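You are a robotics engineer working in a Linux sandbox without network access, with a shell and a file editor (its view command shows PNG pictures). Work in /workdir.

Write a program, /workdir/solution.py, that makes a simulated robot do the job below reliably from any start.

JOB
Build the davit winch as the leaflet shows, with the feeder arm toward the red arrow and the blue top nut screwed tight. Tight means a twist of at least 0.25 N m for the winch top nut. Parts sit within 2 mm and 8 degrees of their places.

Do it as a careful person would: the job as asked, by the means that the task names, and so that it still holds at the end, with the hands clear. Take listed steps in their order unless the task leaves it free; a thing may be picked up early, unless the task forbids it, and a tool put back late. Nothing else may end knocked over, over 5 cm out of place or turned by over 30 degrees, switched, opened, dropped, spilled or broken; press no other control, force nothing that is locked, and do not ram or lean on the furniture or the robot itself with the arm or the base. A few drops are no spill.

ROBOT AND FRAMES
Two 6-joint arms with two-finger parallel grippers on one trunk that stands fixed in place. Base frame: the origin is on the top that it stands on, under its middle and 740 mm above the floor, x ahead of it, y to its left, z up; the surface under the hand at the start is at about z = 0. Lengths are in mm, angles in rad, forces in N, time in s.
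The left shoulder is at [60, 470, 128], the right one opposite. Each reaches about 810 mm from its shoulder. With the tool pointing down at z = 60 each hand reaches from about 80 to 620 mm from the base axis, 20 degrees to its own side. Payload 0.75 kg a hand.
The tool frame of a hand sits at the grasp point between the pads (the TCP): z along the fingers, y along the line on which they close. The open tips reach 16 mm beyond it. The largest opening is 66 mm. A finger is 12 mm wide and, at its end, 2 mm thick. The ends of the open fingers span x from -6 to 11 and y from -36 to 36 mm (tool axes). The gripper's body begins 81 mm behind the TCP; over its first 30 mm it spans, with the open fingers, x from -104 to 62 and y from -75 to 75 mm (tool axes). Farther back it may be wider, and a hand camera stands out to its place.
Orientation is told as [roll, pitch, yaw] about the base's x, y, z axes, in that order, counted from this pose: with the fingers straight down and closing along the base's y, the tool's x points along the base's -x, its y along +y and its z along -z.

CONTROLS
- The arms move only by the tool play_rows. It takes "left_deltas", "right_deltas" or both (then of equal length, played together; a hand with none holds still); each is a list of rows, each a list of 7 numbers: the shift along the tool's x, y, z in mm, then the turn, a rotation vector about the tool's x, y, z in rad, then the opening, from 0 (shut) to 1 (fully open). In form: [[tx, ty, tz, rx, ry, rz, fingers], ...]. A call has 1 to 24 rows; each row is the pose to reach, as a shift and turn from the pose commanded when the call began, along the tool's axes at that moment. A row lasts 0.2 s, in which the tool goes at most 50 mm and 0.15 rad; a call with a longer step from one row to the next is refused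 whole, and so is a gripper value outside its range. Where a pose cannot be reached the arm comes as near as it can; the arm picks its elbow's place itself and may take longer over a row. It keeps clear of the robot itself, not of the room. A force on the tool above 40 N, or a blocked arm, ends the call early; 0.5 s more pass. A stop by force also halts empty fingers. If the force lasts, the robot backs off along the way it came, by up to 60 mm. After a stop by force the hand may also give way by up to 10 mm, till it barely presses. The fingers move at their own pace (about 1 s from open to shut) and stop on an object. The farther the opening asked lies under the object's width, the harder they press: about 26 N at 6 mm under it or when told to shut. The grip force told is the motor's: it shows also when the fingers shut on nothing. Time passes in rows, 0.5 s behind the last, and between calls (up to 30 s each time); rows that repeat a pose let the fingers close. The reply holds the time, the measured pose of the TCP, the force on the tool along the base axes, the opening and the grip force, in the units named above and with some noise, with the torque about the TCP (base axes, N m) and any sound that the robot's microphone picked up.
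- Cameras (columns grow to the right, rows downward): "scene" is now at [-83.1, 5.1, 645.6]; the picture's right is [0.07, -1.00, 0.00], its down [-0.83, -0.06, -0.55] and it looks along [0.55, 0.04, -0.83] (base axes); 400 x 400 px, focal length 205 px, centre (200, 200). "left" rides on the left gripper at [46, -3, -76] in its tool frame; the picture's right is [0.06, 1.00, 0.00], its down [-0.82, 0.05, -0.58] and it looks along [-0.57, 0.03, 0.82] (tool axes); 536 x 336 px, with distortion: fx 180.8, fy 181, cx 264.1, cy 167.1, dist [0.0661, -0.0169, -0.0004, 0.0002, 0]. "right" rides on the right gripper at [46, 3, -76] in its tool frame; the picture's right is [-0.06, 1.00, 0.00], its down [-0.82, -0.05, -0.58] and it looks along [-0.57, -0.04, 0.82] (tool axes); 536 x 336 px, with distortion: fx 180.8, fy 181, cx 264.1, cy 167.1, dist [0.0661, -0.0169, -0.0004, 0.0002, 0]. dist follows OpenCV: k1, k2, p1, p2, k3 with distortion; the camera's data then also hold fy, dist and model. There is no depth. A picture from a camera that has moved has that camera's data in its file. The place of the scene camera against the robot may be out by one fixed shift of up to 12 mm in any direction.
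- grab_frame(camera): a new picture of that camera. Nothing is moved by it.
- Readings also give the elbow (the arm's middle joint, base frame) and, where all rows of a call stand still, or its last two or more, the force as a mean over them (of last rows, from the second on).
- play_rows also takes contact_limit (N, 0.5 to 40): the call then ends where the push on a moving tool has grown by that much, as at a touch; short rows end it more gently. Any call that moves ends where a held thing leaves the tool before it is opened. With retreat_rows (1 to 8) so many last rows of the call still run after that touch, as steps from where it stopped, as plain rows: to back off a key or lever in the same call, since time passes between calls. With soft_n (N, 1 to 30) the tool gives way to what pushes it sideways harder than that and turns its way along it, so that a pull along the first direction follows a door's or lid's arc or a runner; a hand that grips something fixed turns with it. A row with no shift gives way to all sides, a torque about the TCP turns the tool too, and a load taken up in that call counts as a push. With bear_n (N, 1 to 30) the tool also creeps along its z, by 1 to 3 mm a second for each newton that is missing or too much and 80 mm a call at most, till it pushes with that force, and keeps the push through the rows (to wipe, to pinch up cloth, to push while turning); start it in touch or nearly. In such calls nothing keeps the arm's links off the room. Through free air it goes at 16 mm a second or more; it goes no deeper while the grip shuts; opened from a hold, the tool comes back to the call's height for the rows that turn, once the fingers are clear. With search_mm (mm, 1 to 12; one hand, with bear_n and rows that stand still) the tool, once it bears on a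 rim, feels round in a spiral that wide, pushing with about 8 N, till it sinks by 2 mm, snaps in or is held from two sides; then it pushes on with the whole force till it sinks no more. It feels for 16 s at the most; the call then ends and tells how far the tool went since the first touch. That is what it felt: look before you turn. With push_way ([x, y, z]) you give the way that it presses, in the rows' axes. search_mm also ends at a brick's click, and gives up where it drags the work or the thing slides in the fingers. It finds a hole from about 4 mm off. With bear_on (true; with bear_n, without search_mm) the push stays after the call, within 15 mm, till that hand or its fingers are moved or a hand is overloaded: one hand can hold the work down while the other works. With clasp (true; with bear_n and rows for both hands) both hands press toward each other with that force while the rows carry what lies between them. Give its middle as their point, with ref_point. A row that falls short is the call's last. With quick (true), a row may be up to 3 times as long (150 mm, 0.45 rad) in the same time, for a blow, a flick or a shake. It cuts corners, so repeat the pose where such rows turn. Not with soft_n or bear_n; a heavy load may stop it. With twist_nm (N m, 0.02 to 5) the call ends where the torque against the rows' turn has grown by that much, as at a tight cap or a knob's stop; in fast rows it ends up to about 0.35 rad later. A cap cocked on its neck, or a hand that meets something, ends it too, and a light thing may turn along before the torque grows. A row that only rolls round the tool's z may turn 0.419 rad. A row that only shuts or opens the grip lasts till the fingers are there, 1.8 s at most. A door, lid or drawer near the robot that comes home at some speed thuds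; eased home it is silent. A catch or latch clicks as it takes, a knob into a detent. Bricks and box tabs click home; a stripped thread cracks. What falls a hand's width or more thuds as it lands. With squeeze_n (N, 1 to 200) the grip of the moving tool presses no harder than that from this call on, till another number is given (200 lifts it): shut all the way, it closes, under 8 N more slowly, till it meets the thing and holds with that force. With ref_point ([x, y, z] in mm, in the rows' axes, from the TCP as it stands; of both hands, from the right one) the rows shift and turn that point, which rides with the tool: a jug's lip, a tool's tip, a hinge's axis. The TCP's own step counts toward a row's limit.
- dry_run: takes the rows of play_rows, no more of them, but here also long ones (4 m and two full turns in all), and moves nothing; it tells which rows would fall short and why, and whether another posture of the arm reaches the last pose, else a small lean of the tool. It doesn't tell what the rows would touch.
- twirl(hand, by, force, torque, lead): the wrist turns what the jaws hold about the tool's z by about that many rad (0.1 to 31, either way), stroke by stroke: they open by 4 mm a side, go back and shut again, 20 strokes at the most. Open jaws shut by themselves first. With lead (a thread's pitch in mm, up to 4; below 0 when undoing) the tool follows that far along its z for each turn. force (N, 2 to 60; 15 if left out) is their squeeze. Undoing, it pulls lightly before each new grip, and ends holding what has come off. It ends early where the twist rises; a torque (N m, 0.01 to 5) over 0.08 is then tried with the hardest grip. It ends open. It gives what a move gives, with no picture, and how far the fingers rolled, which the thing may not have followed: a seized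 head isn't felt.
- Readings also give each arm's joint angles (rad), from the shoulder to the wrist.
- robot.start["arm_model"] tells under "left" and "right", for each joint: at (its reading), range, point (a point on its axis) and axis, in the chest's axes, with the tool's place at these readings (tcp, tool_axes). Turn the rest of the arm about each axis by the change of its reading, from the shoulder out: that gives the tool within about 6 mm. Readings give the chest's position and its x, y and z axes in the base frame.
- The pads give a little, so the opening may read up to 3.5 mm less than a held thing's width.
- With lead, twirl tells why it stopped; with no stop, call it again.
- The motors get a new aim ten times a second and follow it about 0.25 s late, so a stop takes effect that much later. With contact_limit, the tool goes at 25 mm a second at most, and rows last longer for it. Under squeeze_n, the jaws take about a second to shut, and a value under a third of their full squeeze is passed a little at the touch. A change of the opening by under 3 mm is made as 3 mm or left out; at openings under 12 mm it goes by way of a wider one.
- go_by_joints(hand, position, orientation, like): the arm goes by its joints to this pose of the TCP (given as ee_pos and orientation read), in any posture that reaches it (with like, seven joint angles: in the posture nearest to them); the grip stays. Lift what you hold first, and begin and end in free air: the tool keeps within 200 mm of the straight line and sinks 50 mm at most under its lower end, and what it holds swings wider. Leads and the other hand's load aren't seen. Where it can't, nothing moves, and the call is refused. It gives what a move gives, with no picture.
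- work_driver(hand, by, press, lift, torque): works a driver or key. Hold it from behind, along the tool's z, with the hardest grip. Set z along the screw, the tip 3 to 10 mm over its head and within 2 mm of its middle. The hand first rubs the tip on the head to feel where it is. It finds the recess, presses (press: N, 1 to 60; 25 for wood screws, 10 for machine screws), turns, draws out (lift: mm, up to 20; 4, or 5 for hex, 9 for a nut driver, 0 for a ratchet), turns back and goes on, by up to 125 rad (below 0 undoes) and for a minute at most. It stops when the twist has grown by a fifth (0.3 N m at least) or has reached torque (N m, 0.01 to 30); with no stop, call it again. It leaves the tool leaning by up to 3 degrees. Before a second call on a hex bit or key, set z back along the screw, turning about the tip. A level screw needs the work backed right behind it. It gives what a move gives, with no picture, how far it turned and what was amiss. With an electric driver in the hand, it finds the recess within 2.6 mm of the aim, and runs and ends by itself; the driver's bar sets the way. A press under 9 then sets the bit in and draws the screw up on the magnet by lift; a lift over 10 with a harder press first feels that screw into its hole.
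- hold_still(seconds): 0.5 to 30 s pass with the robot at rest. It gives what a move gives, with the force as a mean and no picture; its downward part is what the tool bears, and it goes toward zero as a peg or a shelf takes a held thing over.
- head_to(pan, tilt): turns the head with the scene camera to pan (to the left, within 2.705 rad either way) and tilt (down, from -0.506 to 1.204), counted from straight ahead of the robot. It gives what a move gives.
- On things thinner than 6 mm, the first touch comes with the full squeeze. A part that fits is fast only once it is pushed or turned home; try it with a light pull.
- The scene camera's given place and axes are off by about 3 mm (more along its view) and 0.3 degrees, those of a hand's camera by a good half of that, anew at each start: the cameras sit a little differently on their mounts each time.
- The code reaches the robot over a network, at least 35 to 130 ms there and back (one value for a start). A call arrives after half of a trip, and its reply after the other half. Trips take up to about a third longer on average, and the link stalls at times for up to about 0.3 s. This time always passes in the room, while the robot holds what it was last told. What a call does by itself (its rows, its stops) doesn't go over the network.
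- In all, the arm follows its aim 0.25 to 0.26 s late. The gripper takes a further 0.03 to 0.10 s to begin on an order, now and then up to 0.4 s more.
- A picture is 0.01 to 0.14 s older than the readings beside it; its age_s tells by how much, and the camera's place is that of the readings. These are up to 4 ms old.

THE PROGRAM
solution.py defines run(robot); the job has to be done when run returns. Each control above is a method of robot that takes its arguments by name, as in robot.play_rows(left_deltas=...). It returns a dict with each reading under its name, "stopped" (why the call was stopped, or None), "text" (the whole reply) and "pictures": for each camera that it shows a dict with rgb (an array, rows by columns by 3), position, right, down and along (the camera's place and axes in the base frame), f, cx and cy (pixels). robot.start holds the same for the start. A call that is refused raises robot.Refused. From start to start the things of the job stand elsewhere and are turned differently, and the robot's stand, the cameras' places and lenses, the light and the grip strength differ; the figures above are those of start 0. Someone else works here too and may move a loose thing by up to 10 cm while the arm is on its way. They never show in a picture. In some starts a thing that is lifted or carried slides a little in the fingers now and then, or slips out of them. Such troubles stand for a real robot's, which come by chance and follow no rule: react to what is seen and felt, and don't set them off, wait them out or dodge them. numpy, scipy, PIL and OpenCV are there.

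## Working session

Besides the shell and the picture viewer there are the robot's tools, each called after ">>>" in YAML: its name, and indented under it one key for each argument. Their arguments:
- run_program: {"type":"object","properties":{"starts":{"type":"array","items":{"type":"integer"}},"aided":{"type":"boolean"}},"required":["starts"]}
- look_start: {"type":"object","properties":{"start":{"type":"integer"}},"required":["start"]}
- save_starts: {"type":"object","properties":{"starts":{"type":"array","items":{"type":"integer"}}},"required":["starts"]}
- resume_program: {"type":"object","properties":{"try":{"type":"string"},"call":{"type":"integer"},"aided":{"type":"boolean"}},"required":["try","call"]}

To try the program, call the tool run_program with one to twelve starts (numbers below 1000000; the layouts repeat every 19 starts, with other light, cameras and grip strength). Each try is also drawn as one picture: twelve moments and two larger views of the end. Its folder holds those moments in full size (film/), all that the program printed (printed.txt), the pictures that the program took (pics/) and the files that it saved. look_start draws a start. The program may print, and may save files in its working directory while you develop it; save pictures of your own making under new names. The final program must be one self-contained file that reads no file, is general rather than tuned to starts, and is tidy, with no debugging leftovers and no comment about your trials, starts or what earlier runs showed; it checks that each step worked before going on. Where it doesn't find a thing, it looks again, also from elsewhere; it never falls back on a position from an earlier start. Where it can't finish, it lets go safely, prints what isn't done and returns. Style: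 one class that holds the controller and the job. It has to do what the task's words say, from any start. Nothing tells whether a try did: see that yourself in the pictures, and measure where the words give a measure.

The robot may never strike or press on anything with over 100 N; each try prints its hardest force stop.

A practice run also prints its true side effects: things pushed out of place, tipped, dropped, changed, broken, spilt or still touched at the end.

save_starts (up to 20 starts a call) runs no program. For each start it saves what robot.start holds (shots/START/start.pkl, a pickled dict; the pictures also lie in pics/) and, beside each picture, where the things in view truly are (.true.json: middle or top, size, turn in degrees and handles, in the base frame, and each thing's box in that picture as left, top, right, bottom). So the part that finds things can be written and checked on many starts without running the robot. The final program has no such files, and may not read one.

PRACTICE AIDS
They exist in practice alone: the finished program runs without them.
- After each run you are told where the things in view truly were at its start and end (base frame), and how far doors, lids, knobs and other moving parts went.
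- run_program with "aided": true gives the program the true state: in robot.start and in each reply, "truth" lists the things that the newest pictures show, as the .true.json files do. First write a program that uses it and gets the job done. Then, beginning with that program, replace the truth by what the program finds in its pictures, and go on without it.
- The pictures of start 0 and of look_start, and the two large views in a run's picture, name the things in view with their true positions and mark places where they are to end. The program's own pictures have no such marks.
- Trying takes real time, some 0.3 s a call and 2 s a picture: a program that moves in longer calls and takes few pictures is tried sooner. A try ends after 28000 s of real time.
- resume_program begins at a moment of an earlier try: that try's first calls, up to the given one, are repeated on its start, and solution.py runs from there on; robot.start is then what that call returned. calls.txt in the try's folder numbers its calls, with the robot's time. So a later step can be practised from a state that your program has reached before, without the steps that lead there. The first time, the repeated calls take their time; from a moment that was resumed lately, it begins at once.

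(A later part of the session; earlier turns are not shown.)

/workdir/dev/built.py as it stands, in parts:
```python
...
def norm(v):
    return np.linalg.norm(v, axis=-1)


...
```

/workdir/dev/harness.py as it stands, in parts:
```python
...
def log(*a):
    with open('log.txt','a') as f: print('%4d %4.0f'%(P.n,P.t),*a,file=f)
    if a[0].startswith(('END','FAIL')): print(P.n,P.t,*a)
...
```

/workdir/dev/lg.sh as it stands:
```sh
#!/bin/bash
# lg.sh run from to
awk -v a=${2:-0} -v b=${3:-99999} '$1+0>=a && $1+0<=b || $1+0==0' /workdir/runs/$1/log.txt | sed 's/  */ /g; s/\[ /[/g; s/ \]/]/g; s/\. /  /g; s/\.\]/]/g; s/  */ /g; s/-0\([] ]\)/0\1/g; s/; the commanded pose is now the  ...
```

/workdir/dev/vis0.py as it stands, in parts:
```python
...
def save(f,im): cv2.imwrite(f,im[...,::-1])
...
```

```bash
cd /workdir; cat > dev/slides.py <<'E'
import sys,re,glob
import numpy as np
def vec(s): return np.array([float(x) for x in s.split()])
for f in sorted(glob.glob('/workdir/runs/%s_start*/log.txt'%sys.argv[1])):
    plan='';fresh=False
    for l in open(f):
        if 'PLAN' in l: plan=' '.join(l.split()[2:12])
        if ' gap 0 ' in re.sub(' +',' ',l): fresh=True
        m=re.search(r'dgrip \[([^]]*)\] \[([^]]*)\]',l)
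        if m:
            a,b=vec(m[1]),vec(m[2])
            if np.linalg.norm(a)>(2.0 if fresh else 0.5) or np.linalg.norm(b[:2])>(4 if fresh else 1): print(f.split('/')[-2],l.split()[0],'fresh' if fresh else '     ',a,b,re.search(r"\[('.*')\]",l)[1],plan[:60])
            fresh=False
E
python3 dev/slides.py 019
```

```text
019_start0 103       [-0.1 -0.   0.7] [ 0.2 -2.4  0.8] '0.76/32', '0.98/41' PLAN pawl right cost 4.6 link 51 tilt 36.0 yaw
019_start0 126 fresh [-2.1 -0.1  0.7] [ 0.  -5.  -0.1] '0.50/11', '0.85/17' PLAN axle left cost 1.2 link 25 tilt 20.0 yaw
019_start0 347       [-0.5  0.   0.9] [-0.1 -3.8 -0. ] '0.45/18', '0.75/30' PLAN bearing left cost 1.9 link 31 tilt 20.0 yaw
019_start0 519       [ 0.4 -0.   0.5] [ 0.3 -0.9 -0.1] '0.40/51', '0.63/80' PLAN grey jaw left cost 2.4 link 24 tilt 36.0
019_start0 533       [-0.4 -0.1  0.2] [ 0.3 -3.8 -0. ] '0.22/23', '0.55/60' PLAN grey jaw left cost 2.4 link 24 tilt 36.0
019_start0 579 fresh [ 1.4 -1.5  4.8] [0.8 1.7 0.1] '0.34/22', '0.72/48' PLAN spindle left cost 3.3 link 74 tilt 10.0 yaw
019_start0 581       [-4.   0.  -1.6] [ 0.  -2.7  0.1] '0.39/26', '0.60/39' PLAN spindle left cost 3.3 link 74 tilt 10.0 yaw
019_start0 628 fresh [-1.9 -0.1 -1.2] [ 0.1 -0.   0.1] '0.96/55', '0.34/20' PLAN top nut left cost 0.3 link 34 tilt 28.0
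019_start1 99       [-0.7  0.3 -0.5] [0.5 2.  0.5] '0.44/8', '0.83/15' PLAN pawl right cost 4.6 link 53 tilt 36.0 yaw
019_start1 119       [-3.2  0.2  2.8] [ -0.2 -11.3   0. ] '0.36/8', '0.80/16' PLAN axle left cost 1.6 link 22 tilt 28.0 yaw
019_start1 429       [-0.9  0.1  1.2] [-0.  -4.4  0. ] '0.55/32', '0.77/50' PLAN bearing left cost 1.9 link 27 tilt 20.0 yaw
019_start1 433       [-0.5 -0.  -0. ] [-0.2 -2.6 -0.1] '0.65/28', '0.86/37' PLAN bearing left cost 1.9 link 27 tilt 20.0 yaw
019_start1 505       [-2.5 -0.1  1.7] [-0.7 -5.1 -0.3] '0.28/13', '0.66/31' PLAN bearing right cost 3.2 link 100 tilt 28.0 yaw
019_start1 667       [-2.9 -1.   6.1] [ 0.6 -0.5  0. ] '0.33/21', '0.57/38' PLAN spindle left cost 3.3 link 69 tilt 10.0 yaw
019_start11 49       [ 0.1  0.6 -0.4] [0.5 1.9 1.7] '0.65/22', '0.89/31' PLAN pawl right cost 5.0 link 205 tilt 36.0 yaw
019_start11 82       [ 0.2 -0.1 -0.8] [-0.2 -4.5 -0.5] '0.72/36', '0.92/47' PLAN pawl right cost 5.9 link 113 tilt 36.0 yaw
019_start11 109       [-0.7  0.1  1.2] [-0.1  4.1 -0.2] '0.59/13', '1.00/22' PLAN axle left cost 2.3 link 17 tilt 28.0 yaw
019_start11 355       [-0.7  0.1  0.5] [-0.  -4.5  0. ] '0.49/28', '0.76/45' PLAN bearing left cost 1.9 link 23 tilt 20.0 yaw
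019_start11 359       [ 0.2 -0.1 -0.2] [ 0.2 -1.6 -0. ] '0.43/9', '0.82/18' PLAN bearing left cost 1.9 link 23 tilt 20.0 yaw
019_start11 398       [-0.5 -0.1  1.1] [ 0.6 -2.1 -0.1] '0.57/32', '0.82/46' PLAN spacer right cost 4.1 link 149 tilt 28.0 yaw
019_start11 404       [ 1.3 -0.2 -2.9] [ 0.1  3.2 -0. ] '0.63/24', '0.84/32' PLAN spacer right cost 4.1 link 149 tilt 28.0 yaw
019_start11 437       [-0.2 -0.   0.6] [-0.1 -3.7 -0. ] '0.56/14', '0.92/23' PLAN bearing right cost 2.9 link 108 tilt 28.0 yaw
019_start11 608       [10.6  0.2 -1.9] [-0.9  8.  -2.5] '0.39/9', '0.88/21' PLAN spindle left cost 3.5 link 71 tilt 20.0 yaw
019_start11 657       [ 1.1 -0.1 -1. ] [-0.9  0.8 -2. ] '0.77/44', '0.98/57' PLAN top nut right cost 0.7 link 247 tilt 28.0
019_start14 43       [-0.8  0.5  0.9] [ 0.5 -2.9  1.8] '0.76/28', '0.97/37' PLAN pawl right cost 5.0 link 211 tilt 36.0 yaw
019_start14 54       [-2.7  0.1 -0.3] [ 0.3 -4.1  0.5] '0.06/1', '1.00/17' PLAN pawl right cost 5.0 link 211 tilt 36.0 yaw
019_start14 106       [-0.3  0.5 -1.3] [0.6 3.7 1.4] '0.00/0', '0.89/17' PLAN pawl right cost 4.6 link 50 tilt 36.0 yaw
019_start14 165       [-1.  -0.2  0.6] [ 0.4 -2.  -0.1] '0.52/12', '0.82/18' PLAN axle right cost 1.2 link 259 tilt 20.0 yaw
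019_start14 359       [ 0.1  0.1 -0.1] [-0.2 -3.1 -0. ] '0.29/9', '0.56/18' PLAN bearing left cost 1.9 link 34 tilt 20.0 yaw
019_start14 431       [-1.   0.  -2.3] [ 0.2 -8.3  0.1] '0.63/22', '0.94/32' PLAN bearing right cost 3.0 link 101 tilt 28.0 yaw
019_start14 433       [-0.5 -0.  -0.1] [ 0.2 -4.3  0. ] '0.55/26', '0.81/39' PLAN bearing right cost 3.0 link 101 tilt 28.0 yaw
019_start14 435       [-0.7 -0.1  1.6] [ 0.3 -3.1  0. ] '0.53/26', '0.75/38' PLAN bearing right cost 3.0 link 101 tilt 28.0 yaw
019_start2 58       [-2.7 -0.3 -0.2] [ -0.2 -11.5  -0.1] '0.06/1', '0.87/13' PLAN pawl right cost 4.9 link 207 tilt 36.0 yaw
019_start2 60       [-1.5 -0.9 -0.6] [ -1.1 -10.1  -2.2] '0.06/2', '0.57/20' PLAN pawl right cost 4.9 link 207 tilt 36.0 yaw
019_start2 99       [ 0.6  0.2 -0.5] [0.9 2.2 1.4] '0.79/33', '1.00/41' PLAN pawl right cost 4.6 link 51 tilt 36.0 yaw
019_start2 127       [-1.8 -0.   1.3] [ 0.1  3.3 -0.1] '0.36/8', '1.00/20' PLAN axle left cost 1.5 link 27 tilt 28.0 yaw
019_start2 186       [-0.2 -0.   0.5] [ 2.2 -0.1  3. ] '0.67/41', '0.94/58' PLAN large gear left cost 1.8 link 20 tilt 36.0
019_start2 403       [ 0.4 -0.1 -0.4] [ 0.2  2.3 -0.2] '0.55/21', '0.87/33' PLAN spacer right cost 4.1 link 155 tilt 28.0 yaw
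019_start2 445       [-3.  -0.1  1. ] [ 0.2 -9.1  0.3] '0.56/15', '0.85/29' PLAN bearing left cost 2.7 link 23 tilt 0.0 yaw
019_start2 631       [-1.7  1.3  2.2] [-0.6 -0.8  0.2] '0.28/18', '0.58/37' PLAN spindle left cost 3.4 link 80 tilt 10.0 yaw
019_start2 641       [-1.9  0.4  4.9] [-0.1  0.1 -0.1] '0.45/10', '0.72/18' PLAN spindle left cost 3.4 link 80 tilt 10.0 yaw
019_start3 126       [-1.2  0.   0.5] [-0.  -0.3  0. ] '0.52/12', '0.79/19' PLAN axle left cost 2.6 link 23 tilt 36.0 yaw
019_start3 341       [-0.6  0.2  0.3] [-0.4 -7.4 -0.2] '0.43/30', '0.70/49' PLAN thrust ring left cost 0.9 link 26 tilt 20.0
019_start3 380       [-0.4  0.   0.5] [-0.1 -2.1 -0. ] '0.52/29', '0.72/41' PLAN bearing left cost 2.0 link 22 tilt 20.0 yaw
019_start3 384       [-0.5  0.1  0.3] [ 0.  -3.1  0. ] '0.61/23', '0.87/34' PLAN bearing left cost 2.0 link 22 tilt 20.0 yaw
019_start3 655       [-4.1  0.7  2. ] [-0.2 -2.   0.5] '0.44/28', '0.66/43' PLAN spindle left cost 3.3 link 75 tilt 10.0 yaw
019_start3 703       [ 2.3 -0.  -0.8] [ 0.2  0.6 -0.2] '0.04/2', '0.95/54' PLAN top nut left cost 22.7 link -7 tilt 44.0
019_start4 76       [-0.1 -1.1  4.4] [ 1.1 14.8  0.2] '0.46/23', '0.80/40' PLAN pawl right cost 6.3 link 110 tilt 44.0 yaw
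019_start4 85       [ 0.1 -0.1 -1.1] [-0.   2.5  0.2] '0.62/18', '0.86/24' PLAN pawl right cost 6.3 link 110 tilt 44.0 yaw
019_start4 106       [-1.2 -0.3  1.4] [0.2 3.5 0.2] '0.32/7', '0.91/21' PLAN axle left cost 1.5 link 35 tilt 28.0 yaw
019_start4 133 fresh [-2.7 -0.   0.3] [ 0.1 -2.7 -0. ] '0.44/8', '0.88/15' PLAN axle right cost 1.2 link 226 tilt 20.0 yaw
019_start4 146       [ 2.7  0.  -0.8] [-0.  13.7 -0.1] '0.14/1', '1.00/8' PLAN axle right cost 1.2 link 226 tilt 20.0 yaw
019_start4 149       [ 4.4  0.1 -2.8] [-0.2 20.1 -0.3] '0.12/1', '1.00/10' PLAN axle right cost 1.2 link 226 tilt 20.0 yaw
019_start4 297       [-0.2 -0.1  0.7] [-0.4 -2.6  0. ] '0.57/40', '0.80/57' PLAN thrust ring right cost 1.0 link 196 tilt 28.0
019_start4 374       [ 1.   0.1 -1.3] [ 0.   1.8 -0.1] '0.62/25', '0.88/35' PLAN spacer right cost 4.1 link 156 tilt 28.0 yaw
019_start5 153       [0.6 0.1 0.5] [-0.1 -0.   0. ] '0.14/1', '0.78/7' PLAN axle right cost 1.2 link 224 tilt 20.0 yaw
019_start5 371       [-1.3 -0.2  1.6] [ 0.6 -5.2  0.2] '0.58/14', '0.80/20' PLAN bearing left cost 2.0 link 22 tilt 20.0 yaw
019_start5 401       [ 0.5 -0.1 -1.1] [-0.1  3.9  0.2] '0.43/16', '0.89/34' PLAN spacer right cost 4.1 link 157 tilt 28.0 yaw
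019_start5 438       [ 0.3 -0.2 -0.1] [-0. -3. -0.] '0.49/20', '0.92/36' PLAN bearing right cost 2.9 link 116 tilt 28.0 yaw
019_start5 440       [-1.   0.1 -2.1] [ 0.6 -3.8  0.1] '0.49/21', '0.78/32' PLAN bearing right cost 2.9 link 116 tilt 28.0 yaw
019_start5 446       [-0.7 -0.3  2.8] [ 0.4 -1.8 -0. ] '0.49/20', '0.71/30' PLAN bearing right cost 2.9 link 116 tilt 28.0 yaw
019_start5 664       [ 0.   0.  -0.7] [-0.9  1.  -1.9] '0.64/37', '1.00/58' PLAN top nut right cost 0.8 link 256 tilt 28.0
019_start6 75 fresh [-1.5  0.5  1.8] [ 0.2  1.5 -0.1] '0.75/24', '1.00/34' PLAN pawl right cost 4.7 link 187 tilt 36.0 yaw
019_start6 105       [ 0.1  0.2 -0.9] [0.8 1.4 0.9] '0.66/21', '0.94/30' PLAN pawl right cost 4.7 link 186 tilt 36.0 yaw
019_start6 124       [ 0.2  0.3 -0.3] [0.8 1.6 1.1] '0.71/22', '0.97/32' PLAN pawl right cost 4.7 link 186 tilt 36.0 yaw
019_start6 140 fresh [-1.3  0.6  2.1] [ 0.1  2.2 -0.4] '0.70/23', '1.00/34' PLAN pawl right cost 4.7 link 183 tilt 36.0 yaw
019_start8 43 fresh [-1.3  0.5  1.5] [0.4 2.1 0.3] '0.71/22', '1.00/33' PLAN pawl right cost 5.1 link 207 tilt 36.0 yaw
019_start8 131 fresh [-1.2  0.3  1.8] [-0.3  2.2  0.2] '0.40/10', '0.64/16' PLAN axle left cost 1.5 link 27 tilt 28.0 yaw
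019_start8 166       [ 1.6 -0.2 -0.1] [ 0.2  2.9 -0.1] '0.39/7', '0.59/13' PLAN axle right cost 1.1 link 256 tilt 20.0 yaw
019_start8 170       [ 1.2  0.  -0.9] [-0.   7.7  0.1] '0.14/1', '0.88/7' PLAN axle right cost 1.1 link 256 tilt 20.0 yaw
019_start8 200       [-0.  -0.  -0.5] [0.5 0.9 0.3] '0.62/26', '0.86/36' PLAN large gear left cost 1.9 link 20 tilt 36.0
019_start8 249       [1.  0.1 0.8] [-5.5  2.5 -5.8] '0.11/5', '0.64/29' PLAN small gear left cost 8.5 link 12 tilt 44.0
019_start8 323       [ 0.1  0.  -1.7] [ 0.1  3.4 -0.2] '0.38/20', '0.79/38' PLAN thrust ring left cost 0.9 link 38 tilt 20.0
019_start8 379       [-0.  -0.1  0.5] [ 0.2 -1.1 -0.1] '0.51/39', '0.74/56' PLAN spacer right cost 4.2 link 148 tilt 28.0 yaw
019_start8 393       [-0.5 -0.1  0.4] [-0.  -2.9 -0. ] '0.51/26', '0.75/38' PLAN spacer right cost 4.2 link 148 tilt 28.0 yaw
019_start8 398       [ 2.3 -0.2 -4. ] [ 0.2  5.6 -0.4] '0.41/7', '0.76/13' PLAN spacer right cost 4.2 link 148 tilt 28.0 yaw
019_start8 588       [-1.8  0.8  6.7] [-0.3  0.2 -0.1] '0.20/13', '0.54/37' PLAN spindle left cost 3.3 link 75 tilt 10.0 yaw
019_start8 600       [2.4 0.6 0.1] [-0.3  1.9 -0.5] '0.44/12', '0.74/20' PLAN spindle left cost 3.3 link 75 tilt 10.0 yaw
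019_start8 617       [-0.6  0.   0.4] [-3.   0.5 -3.2] '0.65/37', '1.00/58' PLAN top nut left cost 14.7 link 4 tilt 44.0
```

```bash
cd /workdir; cat dev/z1.py dev/off.py; W=170 dev/lg.sh 019_start4 128 156
```

```text
from off import *
# z1.py run h n1 n2 ...   raw and overlay zooms of in-hand views
run=sys.argv[1]; h=int(sys.argv[2]); ims=[[],[]]
for n in sys.argv[3:]:
    w,a,v=loadv(run,n); cam=w.tool(a)@a.mount
    items=[(inverse(cam)@w.pedestal,lambda e:pedestal_outline(e))]
    if a.held:
        M=inverse(a.mount)@a.grip@a.illusion; items.append((M,lambda e:part_outline(a.held.form,e))); c=project(v,M[:3,3]+M[:3,2]*a.held.form.height/2)
    else: c=np.array([264,122.])
    ims[0].append(zoom(v,[],c,h,420)); ims[1].append(zoom(v,items,c,h,420))
sheet(ims[0]+ims[1],len(ims[0]))
import sys,glob,pickle,time; sys.path[:0]=['/workdir/dev','/workdir/src']
from built import *
import vis0
np.set_printoptions(precision=2,suppress=True,linewidth=200)
IDX=[0,1,3,4,5,6]
def toolpose(rep,h): return pose(Rotation.from_euler('xyz',rep[h+'_orientation']).as_matrix()@POINTING_DOWN,rep[h+'_ee_pos'])
def mkarm(S,h):
    a=arm_dimensions(S['arm_model'][h],np.array([0,0,128.])); a.name=h
    a.given=inverse(toolpose(S,h))@camera_pose(S['pictures'][h])
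    r=fit_outline(make_view(S['pictures'][h]),lambda eye:finger_outline(66),inverse(a.given),spread_of([1.3,1.3,2],.002),(12,7,4,2,2),frame=np.eye(4))
    a.mount=inverse(r.pose); a.errors=np.zeros(23); a.doubt=np.diag(ERROR_SPREAD**2); a.q=None
    return a
def mkview(a,p):
    v=make_view(p); v.read=v.camera@inverse(a.given); v.joints=joints_for(a,v.read)
    if v.joints is None: v.joints=np.array(p['rep'][a.name+'_joint angles'])[IDX]*([-1,1,1,-1,1,-1] if a.name=='left' else 1)
    mask_fingers(v,a.mount,p['rep'][a.name+'_finger_gap']); aim(a,v); return v
def aim(a,v): v.camera=true_pose(a,v.joints,v.read)[0]@a.mount
PED=upright([357.3,74.3,0],math.pi/4)
def overlay(v,items,sc=2):
    im=None
    for M,out in items:
        e=out(inverse(M)[:3,3]); P=apply(M,e[:,:3]); uv=project(v,P); ok=(P[:,2]>15)&in_sight(v,uv)
        im=vis0.draw({'rgb':v.rgb},uv[ok],sc,img=im)
    return im
def loadv(run,n):
    d,name,v=pickle.load(open(f'/workdir/runs/{run}/vw/{int(n):04d}.pkl','rb')); w=Winch.__new__(Winch); w.__dict__.update(d)
    for p in w.loose+w.fitted: p.form=SHAPES[p.kind]
    a=[a for a in w.arms if a.name==name][0]; v=Record(**v); v.soft=cv2.GaussianBlur(v.rgb.astype(np.float32),(0,0),.6); v.blind=np.zeros(v.rgb.shape[:2],np.uint8); mask_fingers(v,a.mount,a.gap)
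    return w,a,v
def zoom(v,items,c=(264,122),h=40,S=400,blind=True):
    sc=S/(2*h); im=cv2.warpAffine(v.rgb,np.array([[sc,0,(h-c[0])*sc],[0,sc,(h-c[1])*sc]]),(S,S),flags=cv2.INTER_CUBIC); im=(255*(im/255.)**.65).astype(np.uint8)
    for i,(M,out) in enumerate(items):
        e=out(inverse(M)[:3,3]); Q=apply(M,e[:,:3]); uv=project(v,Q); ok=(Q[:,2]>15)&(in_sight(v,uv) if blind else True)
        for u in uv[ok]: cv2.circle(im,tuple(np.round((u-c+h)*sc*4).astype(int).tolist()),5,[(0,255,255),(255,0,255),(255,255,0)][i%3],-1,cv2.LINE_AA,2)
    return np.ascontiguousarray(im[::-1,::-1])
def sheet(ims,cols=4,f='/tmp/m1.png'):
    ims=ims+[0*ims[0]]*(-len(ims)%cols); vis0.save(f,np.vstack([np.hstack(ims[i:i+cols]) for i in range(0,len(ims),cols)]))
 128 248 part 0.89/70 odd 0.8 at [342.8 -127.1] 0.0 moved [-0.1 0] arm [0.1 -0.1 0.1] | ped none 1.00
 129 250 nudge z 28.6 miss [-0.5 -0.9 -0.7] [-0.2 0 0.1]
 130 250 part 0.78/60 odd 0.4 at [342.8 -127.1] 0.0 moved [0 0] arm [0 0.1 0.1] | ped none 0.00
 131 252 gap 0 -> 6.6 32.5
 132 254 straight z 62.8 miss [0.3 -0.6 -0.2] [0.1 -0.2 0] F [0.9, 0.1, -7.1]
 133 254 watch ['0.44/8', '0.88/15'] dgrip [-2.7 0 0.3] [0.1 -2.7 0] off [-89.3 -144.6 -3.3] [0.3 -2.6 -34.6] | ped none 0.81
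 134 257 travel right [335 40 100] miss [-1.4 1.1 -0.8]
 135 257 watch ['0.71/12', '0.76/13'] dgrip [0 0 0] [0 0 0] off [0.2 1.9 32.7] [-0.1 0.1 -0.2] | ped 0.76/122 odd 1.5 d [-0.3 0.6 -0.5]
 136 259 lower 55.2 -> 57.0 [-1.1 1.2] [0.1 0 -0.1] F [1 3 4]
 137 259 watch ['0.71/12', '0.90/19'] dgrip [0 0 0] [0 0 0] off [-0.5 1.3 21] [0 -0.2 -0.2] | ped 0.82/103 odd 0.8 d [0.1 0.1 -0.1]
 138 261 lower 50.7 -> 49.0 [-2 -1.7] [-0.5 0.2 -0.4] F [2 3 3]
 139 261 watch ['0.76/13', '0.82/14'] dgrip [0 0 0] [0 0 0] off [-1.4 -1.7 13] [-0.6 0.1 -0.5] | ped 0.80/83 odd 0.4 d [0 -0.1 0]
 140 263 lower 47.2 -> 46.4 [-3.3 -1.7] [-0.7 0.7 0.1] F [-7 -13 0]
 141 263 watch ['0.82/14', '0.80/16'] dgrip [0 0 0] [0 0 0] off [-2.1 -1.5 10.2] [-0.7 0.5 0] | ped 0.82/86 odd 0.6 d [0.1 0.1 0]
 142 264 lower 40.2 -> 43.3 [0.8 1.1] [-0.1 0.2 -0.3] F [-5 -10 0]
 143 264 watch ['0.78/7', '0.88/7'] dgrip [0 0 0] [0 0 0] off [1.6 1.1 7.1] [-0.1 0.1 -0.3] | ped 0.84/88 odd 0.7 d [0.1 0 -0.2]
 144 273  {'bear_n': 5,  'search_mm': 3} |  3 (right hand): it sank and bears again, or is held from two sides | 
 145 274 regain right [0 0 -0.1] 
 145 274 FELT [1 1.7 -5.5] level 37.6 F [-1.1, -2.8, 6.8]
 146 274 watch ['0.14/1', '1.00/8'] dgrip [2.7 0 -0.8] [0 13.7 -0.1] off [1.9 1.1 1.5] [-6.1 11.2 -0.6] | ped 0.77/75 odd 0.4 d [0 0 0.1]
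 147 277 lower 34.0 -> 39.2 [-4.7 -2.2] [-0.2 -1.3 -0.4] F [15 28 -7]
 148 279 lower 31.0 -> 36.5 [-2.4 -1] [0.9 -1.8 0] F [-5 -9 13]
 149 279 watch ['0.12/1', '1.00/10'] dgrip [4.4 0.1 -2.8] [-0.2 20.1 -0.3] off [-5.9 -3.5 0] [-9.1 15.5 0] | ped 0.83/84 odd 1.1 d [-0.2 -0.1 -0.1]
 151 281 gap 14.1 -> 14.4 0.0
 152 283 straight z 90.5 miss [-0.1 0.9 0.8] [0.3 0.1 0.1] F [0.4, 1.1, -6.3]
 153 283 SEEN axle 0.95/38 [0.3 -0.2 0.7] ped 0.87/129 odd 0.7 d [-0.2 0.1 -0.3]
 153 283 SNAP 04
 153 283 PLAN large gear left cost 1.5 link 25 tilt 36.0 yaw -70.7 -138.6 from [257 -127] to [387 93 46] 6.1s
 154 294 travel right [390 -480 300] miss [-0.7 0.3 0.6]
 155 299 travel left [256 -123 76] miss [-6.1 -0.1 0.7]
 156 299 part 1.00/80 odd 0.2 at [260.2 -125.5] -0.1 moved [3.1 1.3] arm [0 0 0.1] | ped none 0.00
```

```bash
cd /workdir; cat src/c_shapes.py
```

```text
from b_vision import *  #DEV


# ---------------------------------------------------------------- the kit
# A thing's frame has its origin under its axis. Tiers are (radius, bottom, top), rims (radius, level)
# and prisms (counter-clockwise corners, bottom, top).

MAT, TALLEST = 9.0, 110.0
PADS = np.array([3.0, 0.0, 11.5])
LEAFLET = Record(length=420, foot=-96, ridge=50, height=265)
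SOCKET, POCKET = 36.25, 36.2
PLATE = [(90, 85), (-90, 85), (-90, -85), (90, -85)]
ARROW = [(86.65, 0), (64.85, 15.3), (64.85, -15.3)]
POCKET_WALL = np.array([(9, 2.3), (-5.5, 5.3), (-8.7, 3), (-8.7, -3), (-5.5, -5.3), (9, -2.3)])
PLATE_TOP, DISC_TOP, POCKET_TOP, SOCKET_TOP, COLLAR_TOP, POST_TOP = 20.2, 36.0, 43.2, 45.2, 66.8, 161.0
PEDESTAL = [(0, 0, 60, PLATE_TOP, 35), (0, 0, 18.1, 35, COLLAR_TOP), (0, 0, 13.9, COLLAR_TOP, 141),
            (0, 0, 12.5, 141, 153), (0, 0, 11, 153, POST_TOP)]


def hexagon(flats):
    return np.array([flats / math.sqrt(3) * heading(math.pi / 6 + k * math.pi / 3)[:2] for k in range(6)])


def toothed(teeth, root, tip, foot, land, height, first):
    """A gear; foot and land are the shares of a pitch that a tooth takes at root and tip, first is a tooth's angle."""
    pitch = TURN / teeth
    steps = [(root, -foot), (tip, -land), (tip, land), (root, foot)]
    corners = [r * heading(first + (k + share / 2) * pitch)[:2] for k in range(teeth) for r, share in steps]
    return dict(prisms=[(np.array(corners), 0, height)], period=pitch,
                across=first + TURN / 4 + (np.arange(teeth) + 0.5) * pitch)


def shape(height, radius, hold, face, colour, across=np.radians(np.arange(0, 360, 10)), middle=0.0, **more):
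    """A kind of part.

    hold:   the level of the fingertips on it, and its width there
    face:   a ring (level, inner and outer radius) by whose colour it is told, and that colour's range
    across: the hand's yaws, in the part's frame, at which the fingers lie well on it; middle is the pads' x
    period: the turn after which it looks the same (0 if round)
    rests:  the level at which it lies in the kit, and holder the tiers of what it stands in there
    bulk:   cylinders (x, radius, bottom, top) that take up its room
    weight: in kg, where it matters to the arm
    """
    usual = dict(tiers=[], rims=[], prisms=[], period=0.0, rests=MAT, holder=[], bulk=[(0, radius, 0, height)], weight=0.0)
    holds = [Record(yaw=yaw, width=width, x=x) for yaw, width, x in np.broadcast(across, hold[1], middle)]
    return Record(height=height, radius=radius, level=hold[0], holds=holds, face=face, colour=np.array(colour),
                  **{**usual, **more})


PAWL = np.array([(8.6, 1.45), (-5.75, 4.9), (-8.5, 2.4), (-8.5, -2.4), (-5.75, -4.9), (8.6, -1.45)])
FEEDER_ARM = np.array([(45.5, -7.4), (45.5, 7.4), (21, 7.4), (21, -7.4)])
JAW_BULK = [(0, 37.5, 0, 4.9), (0, 24, 4.9, 13.6)]
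STEEL = [(-0.85, 0.18, 0.01), (1.0, 0.36, 0.18)]
WOOD = [(-0.25, 0.36, -0.26), (0.45, 0.57, -0.08)]
SHAPES = {
    'pawl': shape(19, 9, (9.5, [9.5] * 4 + [17.1] * 2), (19, 0, 3), STEEL, prisms=[(PAWL, 0, 19)], period=TURN,
                  across=np.radians([13.5, -13.5, 166.5, -166.5, 90, -90]), middle=[-3.5] * 4 + [0] * 2,
                  bulk=[(-3.5, 5, 0, 19), (4.5, 4, 0, 19)]),
    'axle': shape(30.6, 4, (14, 8), (9.3, 7, 10), WOOD, tiers=[(4.05, 0, 30.4)], holder=[(11, 0, 9.3)]),
    'large gear': shape(10, 16.1, (2, 32), (10, 5.5, 12.5), [(-0.9, 0.34, -0.62), (0.6, 0.58, -0.16)],
                        rims=[(4.15, 10)], **toothed(16, 13.6, 16.15, 0.69, 0.32, 10, 0.14)),
    'small gear': shape(10, 11.6, (2, 23), (10, 5.2, 8.5), STEEL,
                        rims=[(4.15, 10)], **toothed(11, 9.1, 11.65, 0.68, 0.32, 10, 0.21)),
    'thrust ring': shape(7.6, 23.5, (1.2, 47), (7.4, 16, 22), [(-0.4, 0.95, -0.2), (0.4, 1.7, 0.12)],
                         tiers=[(23.5, 0, 7.4)], rims=[(14.35, 7.4)]),
    'bearing': shape(15.6, 19.6, (3.5, 39), (15.5, 15.5, 18.5), [(-0.8, 0.1, 0.03), (0.2, 0.35, 0.19)],
                     tiers=[(19.65, 0, 15.5)], rims=[(14.35, 15.5)]),
    'spacer': shape(9, 19, (1.5, 38), (8.9, 15.5, 18), [(0.5, 0.22, 0.0), (1.2, 0.42, 0.16)],
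                    tiers=[(19, 0, 8.9)], rims=[(14.35, 8.9)]),
    'drum': shape(79, 59, (64, 56), (79, 21.5, 26.5), STEEL, tiers=[(28, 58, 79)], rims=[(19.92, 79)],
                  bulk=[(0, 59, 0, 42), (0, 48, 42, 53), (0, 28, 53, 79)], weight=0.5),
    'black jaw': shape(13.6, 37, (6, 48), (13.4, 16.5, 22.5), [(-0.95, 0.17, 0.07), (-0.35, 0.34, 0.21)],
                       tiers=[(37, 0, 1.9), (24, 4.9, 13.4)], rims=[(15.2, 13.4)], bulk=JAW_BULK),
    'grey jaw': shape(13.6, 37, (6, 48), (13.4, 16.5, 22.5), [(-0.15, 0.17, 0.07), (0.7, 0.34, 0.21)],
                      tiers=[(37.5, 3, 4.9), (24, 4.6, 13.4)], rims=[(14.9, 13.4)], bulk=JAW_BULK),
    'feeder arm': shape(8.3, 21, (2.2, 39.5), (8.3, 15, 19.5), STEEL, tiers=[(20.9, 0, 8.3)], period=TURN,
                        prisms=[(hexagon(24.1), 8.3, 8.3), (FEEDER_ARM, 8.3, 8.3)], rests=38.2, holder=[(18, -29, 0)],
                        bulk=[(0, 21, 0, 8.3), (27, 8, 0, 8.3), (40, 8, -24, 8.3)],
                        across=np.radians([-150, -30, 30, 150])),
    'spindle': shape(97, 10.8, (87.5, 21.6), (34.5, 11, 16.5), WOOD, tiers=[(8.05, 0, 85.5), (10.8, 85.5, 97)],
                     holder=[(17.9, 0, 34.5)], bulk=[(0, 8, 0, 85.5), (0, 10.8, 85.5, 97)]),
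    'top nut': shape(14, 20, (3, 40), (14, 13, 17.5), [(-0.5, -0.25, 0.36), (0.3, 0.18, 0.8)],
                     rims=[(11.6, 14)], **toothed(12, 18.6, 20.1, 0.75, 0.28, 14, 0.19)),
}


def step(kind, x, y, seat, *gates, yaw=0.0):
    """A part's place on the pedestal, and the levels from which it is guided on its way down to it."""
    return Record(kind=kind, seat=upright((x, y, seat), yaw), gates=gates)


POST = (POST_TOP, 153, 141)
STEPS = [step('pawl', 0, POCKET, DISC_TOP, POCKET_TOP), step('pawl', 0, -POCKET, DISC_TOP, POCKET_TOP, yaw=math.pi),
         *[step('axle', side * SOCKET, 0, DISC_TOP, SOCKET_TOP) for side in (1, -1)],
         *[step('large gear', side * SOCKET, 0, 45.8, 66.6) for side in (1, -1)],
         *[step('small gear', side * SOCKET, 0, 55.8, 66.6) for side in (1, -1)],
         step('thrust ring', 0, 0, 67.8, *POST), step('bearing', 0, 0, 75.6, *POST), step('spacer', 0, 0, 91.8, *POST),
         step('bearing', 0, 0, 100.5, *POST), step('drum', 0, 0, 38.5, POST_TOP, 80),
         step('black jaw', 0, 0, 117.5, *POST), step('grey jaw', 0, 0, 131.2, *POST),
         step('feeder arm', 0, 0, 144.3, POST_TOP, 153), step('spindle', 0, 0, 75.5, POST_TOP),
         step('top nut', 0, 0, 159, 172.5)]
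THREAD = Record(pitch=2.0, end=153.0, tight=0.25)


def prism_edges(corners, low, high, eye):
    if len(corners) > 8 or low == high:
        return loop(corners, high, 3.5, 0.25)
    edges = [loop(corners, high, 1.2, 0.2), facing(loop(corners, low, 1.2, 0.2), eye)]
    sides = np.roll(corners, -1, 0) - corners
    shows = sides[:, 1] * (eye[0] - corners[:, 0]) - sides[:, 0] * (eye[1] - corners[:, 1]) > 0
    for corner in corners[shows != np.roll(shows, 1)]:
        edges.append(segment([*corner, low], [*corner, high], 12, 0.07))
    return np.vstack(edges)


def part_outline(form, eye, tiers=()):
    """The edges of a part that show from the eye; further tiers are those of its holder."""
    tiers = list(form.tiers) + list(tiers)
    edges = [rim(radius, z) for radius, z in form.rims] + [prism_edges(*prism, eye) for prism in form.prisms]
    for radius, low, high in tiers:
        edges += [rim(radius, high), facing(rim(radius, low), eye),
                  flanks(radius, low, high, eye, count=int(np.clip((high - low) / 1.8, 1, 18)))]
    edges = np.vstack(edges)
    hidden = behind(edges[:, :3], eye, [(0, 0, *tier) for tier in tiers])
    for radius, low, high in tiers:
        hidden |= (norm(edges[:, :2]) < radius - 1) & (edges[:, 2] > low - 0.1) & (edges[:, 2] < high - 0.1)
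    return edges[~hidden]


PEDESTAL_EDGES = np.vstack(
    [loop(PLATE, PLATE_TOP, 9, 0.06), loop(ARROW, PLATE_TOP, 5), rim(8.35, POST_TOP, count=24),
     rim(10.8, POST_TOP, count=24), rim(18.1, COLLAR_TOP, count=24)]
    + [rim(radius, SOCKET_TOP, (side * SOCKET, 0)) for side in (1, -1) for radius in (4.2, 8.42)]
    + [loop(side * (POCKET_WALL + (0, POCKET)), POCKET_TOP, 3.5, 0.25) for side in (1, -1)])


def pedestal_outline(eye, covers=()):
    """The edges of the pedestal that show; covers are the cylinders of what stands on or before it."""
    edges = np.vstack([PEDESTAL_EDGES, rim(60, 34.7), facing(rim(60, PLATE_TOP), eye),
                       flanks(18.1, DISC_TOP, COLLAR_TOP, eye, count=6), flanks(13.9, COLLAR_TOP, 141, eye, count=14)])
    hidden = behind(edges[:, :3], eye, PEDESTAL, 0.8)
    for x, y, radius, low, high in covers:
        hidden |= behind(edges[:, :3], eye, [(x, y, radius, low, high)], 1.5)
        hidden |= (norm(edges[:, :2] - (x, y)) < radius + 0.5) & (edges[:, 2] > low - 1) & (edges[:, 2] < high + 0.5)
    return edges[~hidden]


# ---------------------------------------------------------------- the gripper (tool frame)

def finger_outline(gap):
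    edges = []
    for side in (1, -1):
        near, far, inner, back, outer = [(x, side * (gap / 2 + y), z) for x, y, z in (
            (8.1, 0, 15.1), (-1.6, 0, 15.1), (-17.6, 4.33, -30.9), (8.1, 2.48, 15.1), (14.6, 14.85, -15.9))]
        edges += [segment(near, far, 6, 0.2), segment(far, inner, 14, 0.05), segment(back, outer, 14, 0.05)]
    return np.vstack(edges)


FINGER_TIP = np.array([(8.1, 0, 15.1), (-1.6, 0, 15.1), (8.1, 2.5, 15.1), (-17.6, 4.3, -30.9), (14.6, 15, -15.9),
                       (17, 0, -16), (25, 2, -45), (-25, 4, -55)])
FINGER_ROOT = np.array([(16, 9, -16), (14.6, 15, -15.9), (17, 40, -38), (24, 45, -50), (30, 3, -62), (-27, 5, -66),
                        (27, 45, -70)])


def mask_fingers(view, mount, gap):
    for side in (1, -1):
        for piece in (FINGER_TIP, FINGER_ROOT):
            blot(view, apply(inverse(mount), (piece + (0, gap / 2, 0)) * (1, side, 1)), 3)
    view.blind[int(view.centre[1] + 0.85 * view.focal[1]):] = 1
```

```bash
cd /workdir/dev; python3 z1.py 019_start1 45 119 125 127 130 136 140; cp /tmp/m1.png /tmp/a1.png; python3 z1.py 019_start4 45 141 143 146 149 153; cp /tmp/m1.png /tmp/a2.png; python3 -c "
from PIL import Image
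for f in ('a1','a2'):
    im=Image.open('/tmp/%s.png'%f); im.resize((im.width*7//10,im.height*7//10)).save('/tmp/%s.png'%f)"
```

```text
(no output)
```

View /tmp/a1.png

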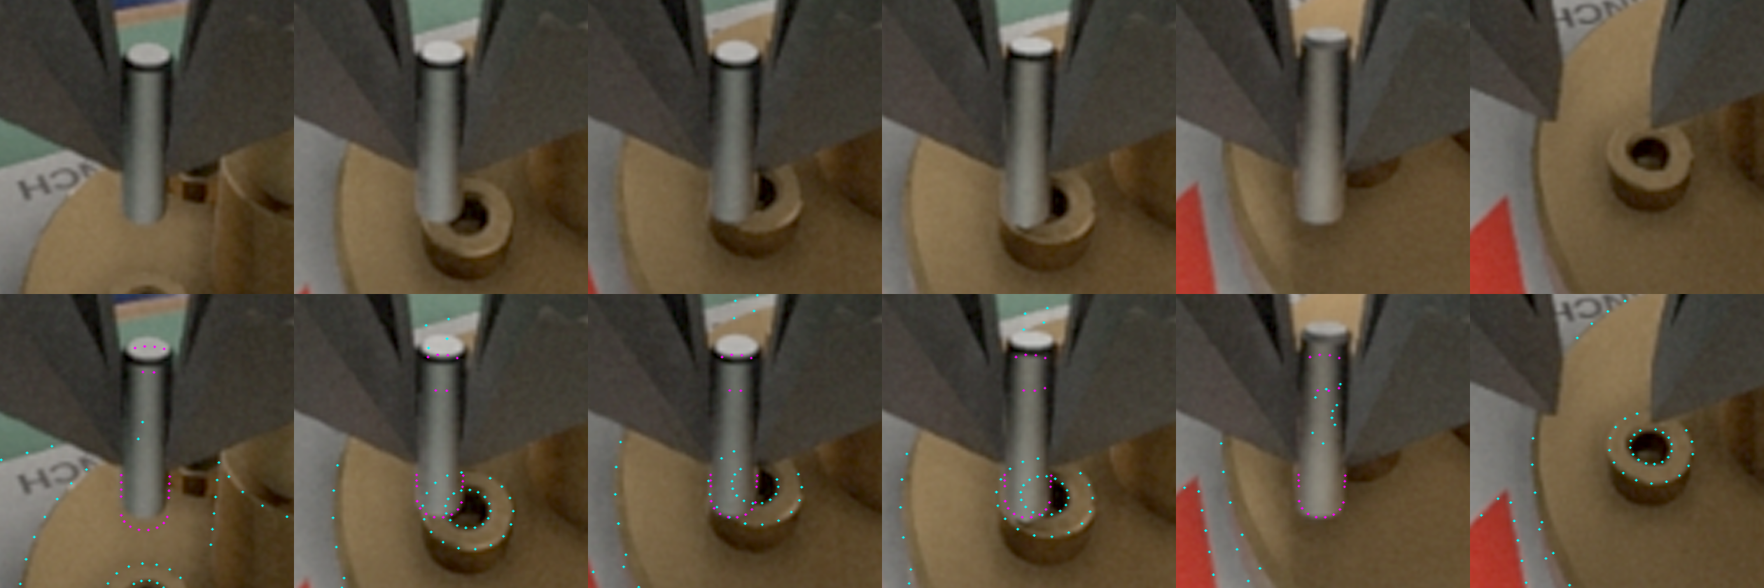

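View /tmp/a2.png

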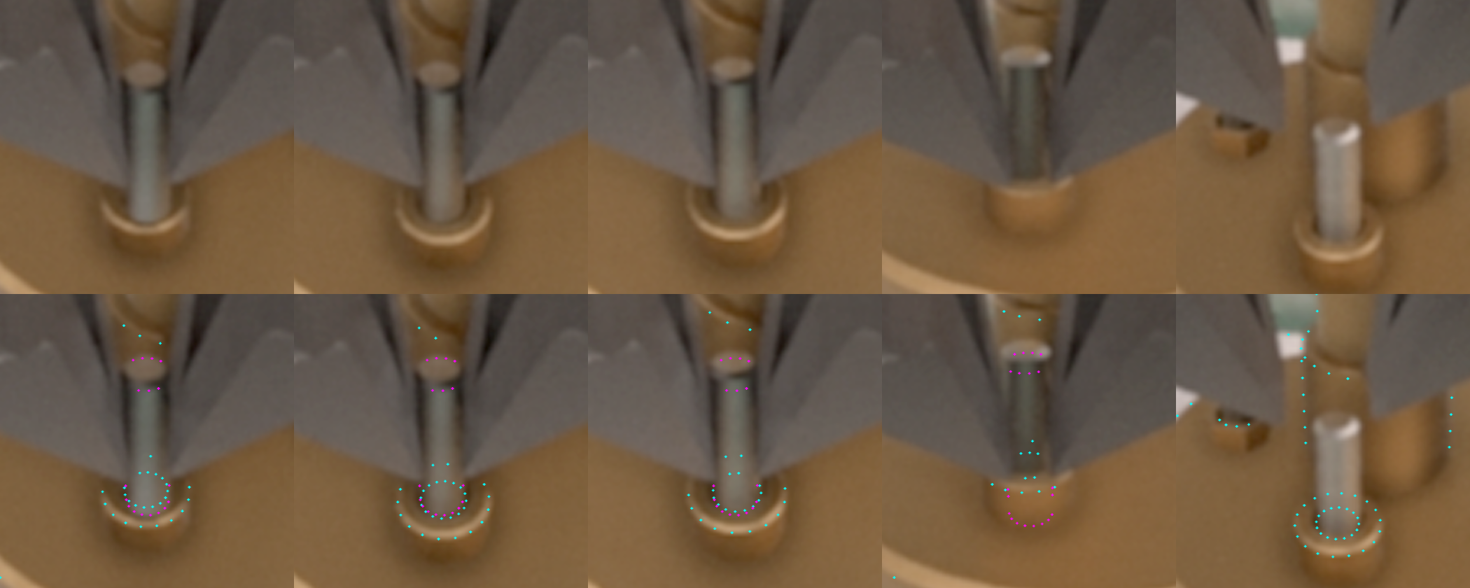

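```bash
cd /workdir; W=160 dev/lg.sh 019_start2 536 562; echo; W=160 dev/lg.sh 019_start6 26 66
```

```text
 536 790 straight z 166.1 miss [0.6 -0.4 0.2] [0 -0.1 -0.1] F [0.3, -1.0, -6.5]
 537 790 SEEN black jaw 0.63/97 [0.5 -0.5 0.1] ped 0.76/48 odd 0.5 d [0 -0.1 -0.1]
 537 790 SNAP 14
 537 790 PLAN grey jaw left cost 4.3 link 13 tilt 36.0 yaw -30.0 -45.0 from [627 183] to [364 77 131] 0.9s
 538 794 travel left [623 186 80] miss [-0.2 0.4 0.7]
 539 794 part 0.71/104 odd 0.7 at [627.2 183.5] 0.0 moved [0.4 0.1] arm [0.1 -0.1 0.4] | ped none 0.00
 540 796 straight z 48.0 miss [0.2 0.1 -0.4] [-0.1 -0.2 0.3] F [2.9, -1.9, 4.5]
 540 796 nudge z 37.0 miss [0.2 0.1 -0.4] [-0.1 -0.2 0.3]
 541 796 part 0.67/108 odd 0.4 at [627.3 183.4] 0.0 moved [0.1 -0.1] arm [-0.1 0.1 -0.1] | ped none 0.00
 542 798 nudge z 25.4 miss [0 0 -0.2] [0.2 0.3 0.2]
 543 798 part 0.61/93 odd 0.7 at [627.2 183.5] 0.0 moved [-0.1 0.1] arm [-0.1 0 -0.1] | ped none 0.00
 544 799 nudge z 21.4 miss [0 0.4 1.1] [0.1 0 0]
 545 799 part 0.66/99 odd 1.2 at [627.1 183.7] 0.0 moved [-0.1 0.1] arm [-0.2 0 -0.2] | ped none 0.00
 546 802 gap 0 -> 45.4 24.8
 547 804  {} |  5 (left hand): the held thing left the tool | 
 548 805 regain left [-0.5 0.6 -4.3] 
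 548 805 straight z 48.0 miss [0.9 -0.7 -0.2] [-0.1 0 0.1] F [2.1, -1.0, 2.5]
 548 805 watch ['0.00/0', '0.66/99'] dgrip [0 0 0] [0 0 0] off [227.6 170.5 -107.5] [-0.2 -0.2 15.1] | 
 548 805 SETBACK grey jaw it slipped out of the fingers
 548 805 SNAP r0548
 549 806 gap 10.0 -> 9.9 0.1
 550 808 straight z 75.7 miss [-0.8 -0.2 0.3] [0 -0.2 -0.3] F [0.4, -0.2, -6.9]
 553 812 travel left [531 118 157] miss [0.7 -0.5 4]
 554 812 left ped none 0.00
 554 812 found grey jaw [627.4 183.3] -0.0 1.47
 554 812 RECOVERED False
 554 812 PLAN grey jaw left cost 4.4 link 13 tilt 36.0 yaw -30.0 -45.0 from [627 183] to [364 77 131] 0.9s
 555 816 travel left [624 185 80] miss [-0.1 -0.6 -0.2]
 556 816 part 0.77/114 odd 0.5 at [627.5 183.2] -0.0 moved [0 -0.1] arm [0.1 0 0.3] | ped none 0.00
 557 818 straight z 48.0 miss [0 0 -0.7] [0.2 0 0] F [0.9, -2.3, 3.9]
 557 818 nudge z 37.0 miss [0 0 -0.8] [0.2 0 0]
 558 818 part 0.65/105 odd 0.7 at [627.8 183.2] -0.0 moved [0.3 0] arm [-0.1 -0.1 0] | ped none 0.00
 559 819 nudge z 25.4 miss [0.1 0 0.3] [0.3 0 0.1]
 560 819 part 0.64/98 odd 0.4 at [627.8 183.2] -0.0 moved [0 0.1] arm [-0.1 0 -0.1] | ped none 0.00
 561 821 nudge z 21.4 miss [-1.6 0.1 0.1] [0.1 0.4 -0.1]
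 562 821 part 0.64/95 odd 1.0 at [627.7 183.3] -0.0 moved [-0.1 0.1] arm [-0.1 0 -0.1] | ped none 0.00

 26 76 travel left [545 259 164] miss [-1.1 0 -1.7]
 27 76 left ped none 1.00
 28 86 travel left [397 264 164] miss [-0.9 -0.4 -1.7]
 29 86 left ped 0.85/165 odd 1.2 d [1.8 -0.1 -0.3]
 30 92 travel left [461 61 158] miss [1.9 0.5 -0.5]
 31 92 left ped none 1.00
 32 99 travel left [189 51 164] miss [-0.5 -0.2 -3.1]
 33 99 left ped 0.87/215 odd 1.0 d [-0.8 1 -0.2]
 33 99 found thrust ring [239.8 -20.5] -0.0 1.87
 33 99 found top nut [683.6 251] 14.7 1.73
 33 99 found spacer [129.8 -129.6] -0.0 1.71
 33 99 found small gear [257.7 -202.2] 11.8 1.63
 33 99 found grey jaw [623.9 190.7] 0.0 1.43
 33 99 found black jaw [552.5 114.5] -0.0 1.40
 33 99 found bearing [183 -76.6] -0.0 1.46
 33 99 found feeder arm [584.8 300.1] 47.6 1.44
 33 99 found pawl [172.6 -199.7] 46.3 1.56
 33 99 found spindle [188.3 37.9] -0.0 1.52
 33 99 found pawl [215.6 -244.4] 44.2 1.53
 33 99 found bearing [130.1 -24] -0.0 1.41
 33 99 found drum [459.1 249.1] -0.0 1.31
 33 99 found axle [347 -113] 0.0 1.55
 33 99 found large gear [261 -112.9] 0.1 1.34
 33 99 found small gear [215 -159.3] 12.1 1.39
 33 99 found axle [303.5 -70.4] -0.0 1.48
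 33 99 found large gear [303.9 -155.8] 0.3 1.26
 33 99 SNAP 00
 33 99 PLAN pawl right cost 5.1 link 206 tilt 36.0 yaw 32.8 31.5 from [173 -200] to [338 108 36] 0.8s
 34 106 travel left [390 480 300] miss [0.4 0 1.5]
 35 110 travel right [167 -205 85] miss [1.1 -0.8 -0.5]
 36 110 part 0.89/73 odd 0.7 at [175.5 -201.8] 46.2 moved [2.9 -2] arm [-0.1 -0.1 0.1] | ped none 0.00
 37 112 straight z 53.4 miss [0.9 -0.3 -1.3] [-0.4 0.1 0.1] F [-1.9, 0.9, 5.2]
 37 112 nudge z 42.4 miss [0.9 -0.4 -1.3] [-0.4 0.1 0.1]
 38 112 SETBACK pawl the part is not where it was
 38 112 SNAP r0038
 39 114 straight z 83.0 miss [-0.8 -1.7 -2.2] [-0.2 -0.1 0] F [1.8, 0.7, -7.1]
 42 120 travel right [121 -207 162] miss [-1.1 -0.4 -2.3]
 43 120 right ped none 1.00
 43 120 found pawl [215.9 -242.5] 46.4 1.73
 43 120 found pawl [105.4 -215.5] 33.1 1.52
 43 120 found small gear [215.8 -157.5] 12.1 1.20
 43 120 RECOVERED False
 43 120 PLAN pawl right cost 4.7 link 185 tilt 36.0 yaw 19.6 31.5 from [105 -216] to [338 108 36] 0.8s
 44 126 travel right [98 -219 85] miss [0.3 0.2 0.8]
 45 126 part 0.90/74 odd 0.9 at [106.1 -219.5] 32.4 moved [0.7 -3.9] arm [0.2 -0.1 -0.4] | ped none 0.00
 46 129 straight z 53.4 miss [0.8 0 1.5] [0 0.2 -0.1] F [-1.8, 1.8, 5.2]
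 46 129 nudge z 42.4 miss [0.7 0 1.5] [0 0.2 -0.1]
 47 129 part 0.86/60 odd 1.0 at [105.9 -219.4] 32.1 moved [-0.1 0] arm [-0.1 -0.2 -0.6] | ped none 0.00
 48 130 nudge z 28.9 miss [-2.4 -0.9 -0.8] [-0.3 0.5 0.4]
 49 130 part 0.91/64 odd 1.7 at [106.2 -219] 32.4 moved [0.2 0.4] arm [-0.4 0.1 -0.1] | ped none 0.00
 50 132 nudge z 24.9 miss [-0.9 -0.1 -0.4] [0 0.1 0.2]
 51 132 part 0.86/60 odd 1.0 at [106.4 -218.8] 32.6 moved [0.2 0.2] arm [0 -0.1 0.2] | ped none 0.00
 52 134 gap 0 -> 8.3 32.5
 53 135 straight z 50.0 miss [0.5 -0.8 -0.5] [-0.1 -0.1 -0.3] F [1.9, -0.1, -8.7]
 54 135 watch ['0.82/27', '1.00/35'] dgrip [-0.4 0.2 0.1] [0 0 0] off [-394.4 -69.1 -12.7] [-0.3 0.1 -12.8] | ped none 0.00
 54 135 SETBACK pawl no free way
 54 135 SNAP r0054
 55 135 watch ['0.82/27', '1.00/35'] dgrip [0 0 0] [0 0 0] off [-394.2 -68.5 -12.2] [-0.2 0.1 -12.8] | ped none 0.00
 56 139 travel right [98 -223 61] miss [0.8 -0.2 -0.7]
 57 139 watch ['0.82/27', '1.00/35'] dgrip [0 0 0] [0 0 0] off [1.1 -1.1 25.4] [-0.2 -0.1 -0.2] | ped none 0.00
 58 141 lower 15.0 -> 12.6 [-2.3 -0.4] [-0.1 0.4 0.2] F [-1 1 6]
 59 141 watch ['0.82/27', '0.97/34'] dgrip [0 0 0] [0 0 0] off [-1.7 -0.7 4.5] [-0.1 0.4 0.1] | ped none 0.00
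 60 143 lower 7.0 -> 7.9 [-1.8 0.8] [0 -0.1 0.5] F [-4 -6 18]
 61 143 watch ['0.88/29', '1.00/33'] dgrip [0 0 0] [0 0 0] off [-0.9 0.6 -0.5] [-0.1 -0.1 0.4] | ped none 0.00
 63 145 gap 22.3 -> 22.4 0.0
 64 147 straight z 59.9 miss [-0.1 -0.6 -1.3] [-0.4 0 0.1] F [1.4, 0.1, -7.8]
 64 147 RECOVERED False
 64 147 PLAN pawl right cost 4.7 link 187 tilt 36.0 yaw 19.1 31.5 from [106 -219] to [338 108 36] 0.8s
 65 149 travel right [99 -222 85] miss [1.3 -2.8 -3.6]
 66 149 part 0.83/58 odd 0.5 at [103.2 -219.8] 32.1 moved [-3.1 -0.9] arm [0 0 -0.1] | ped none 0.00
```

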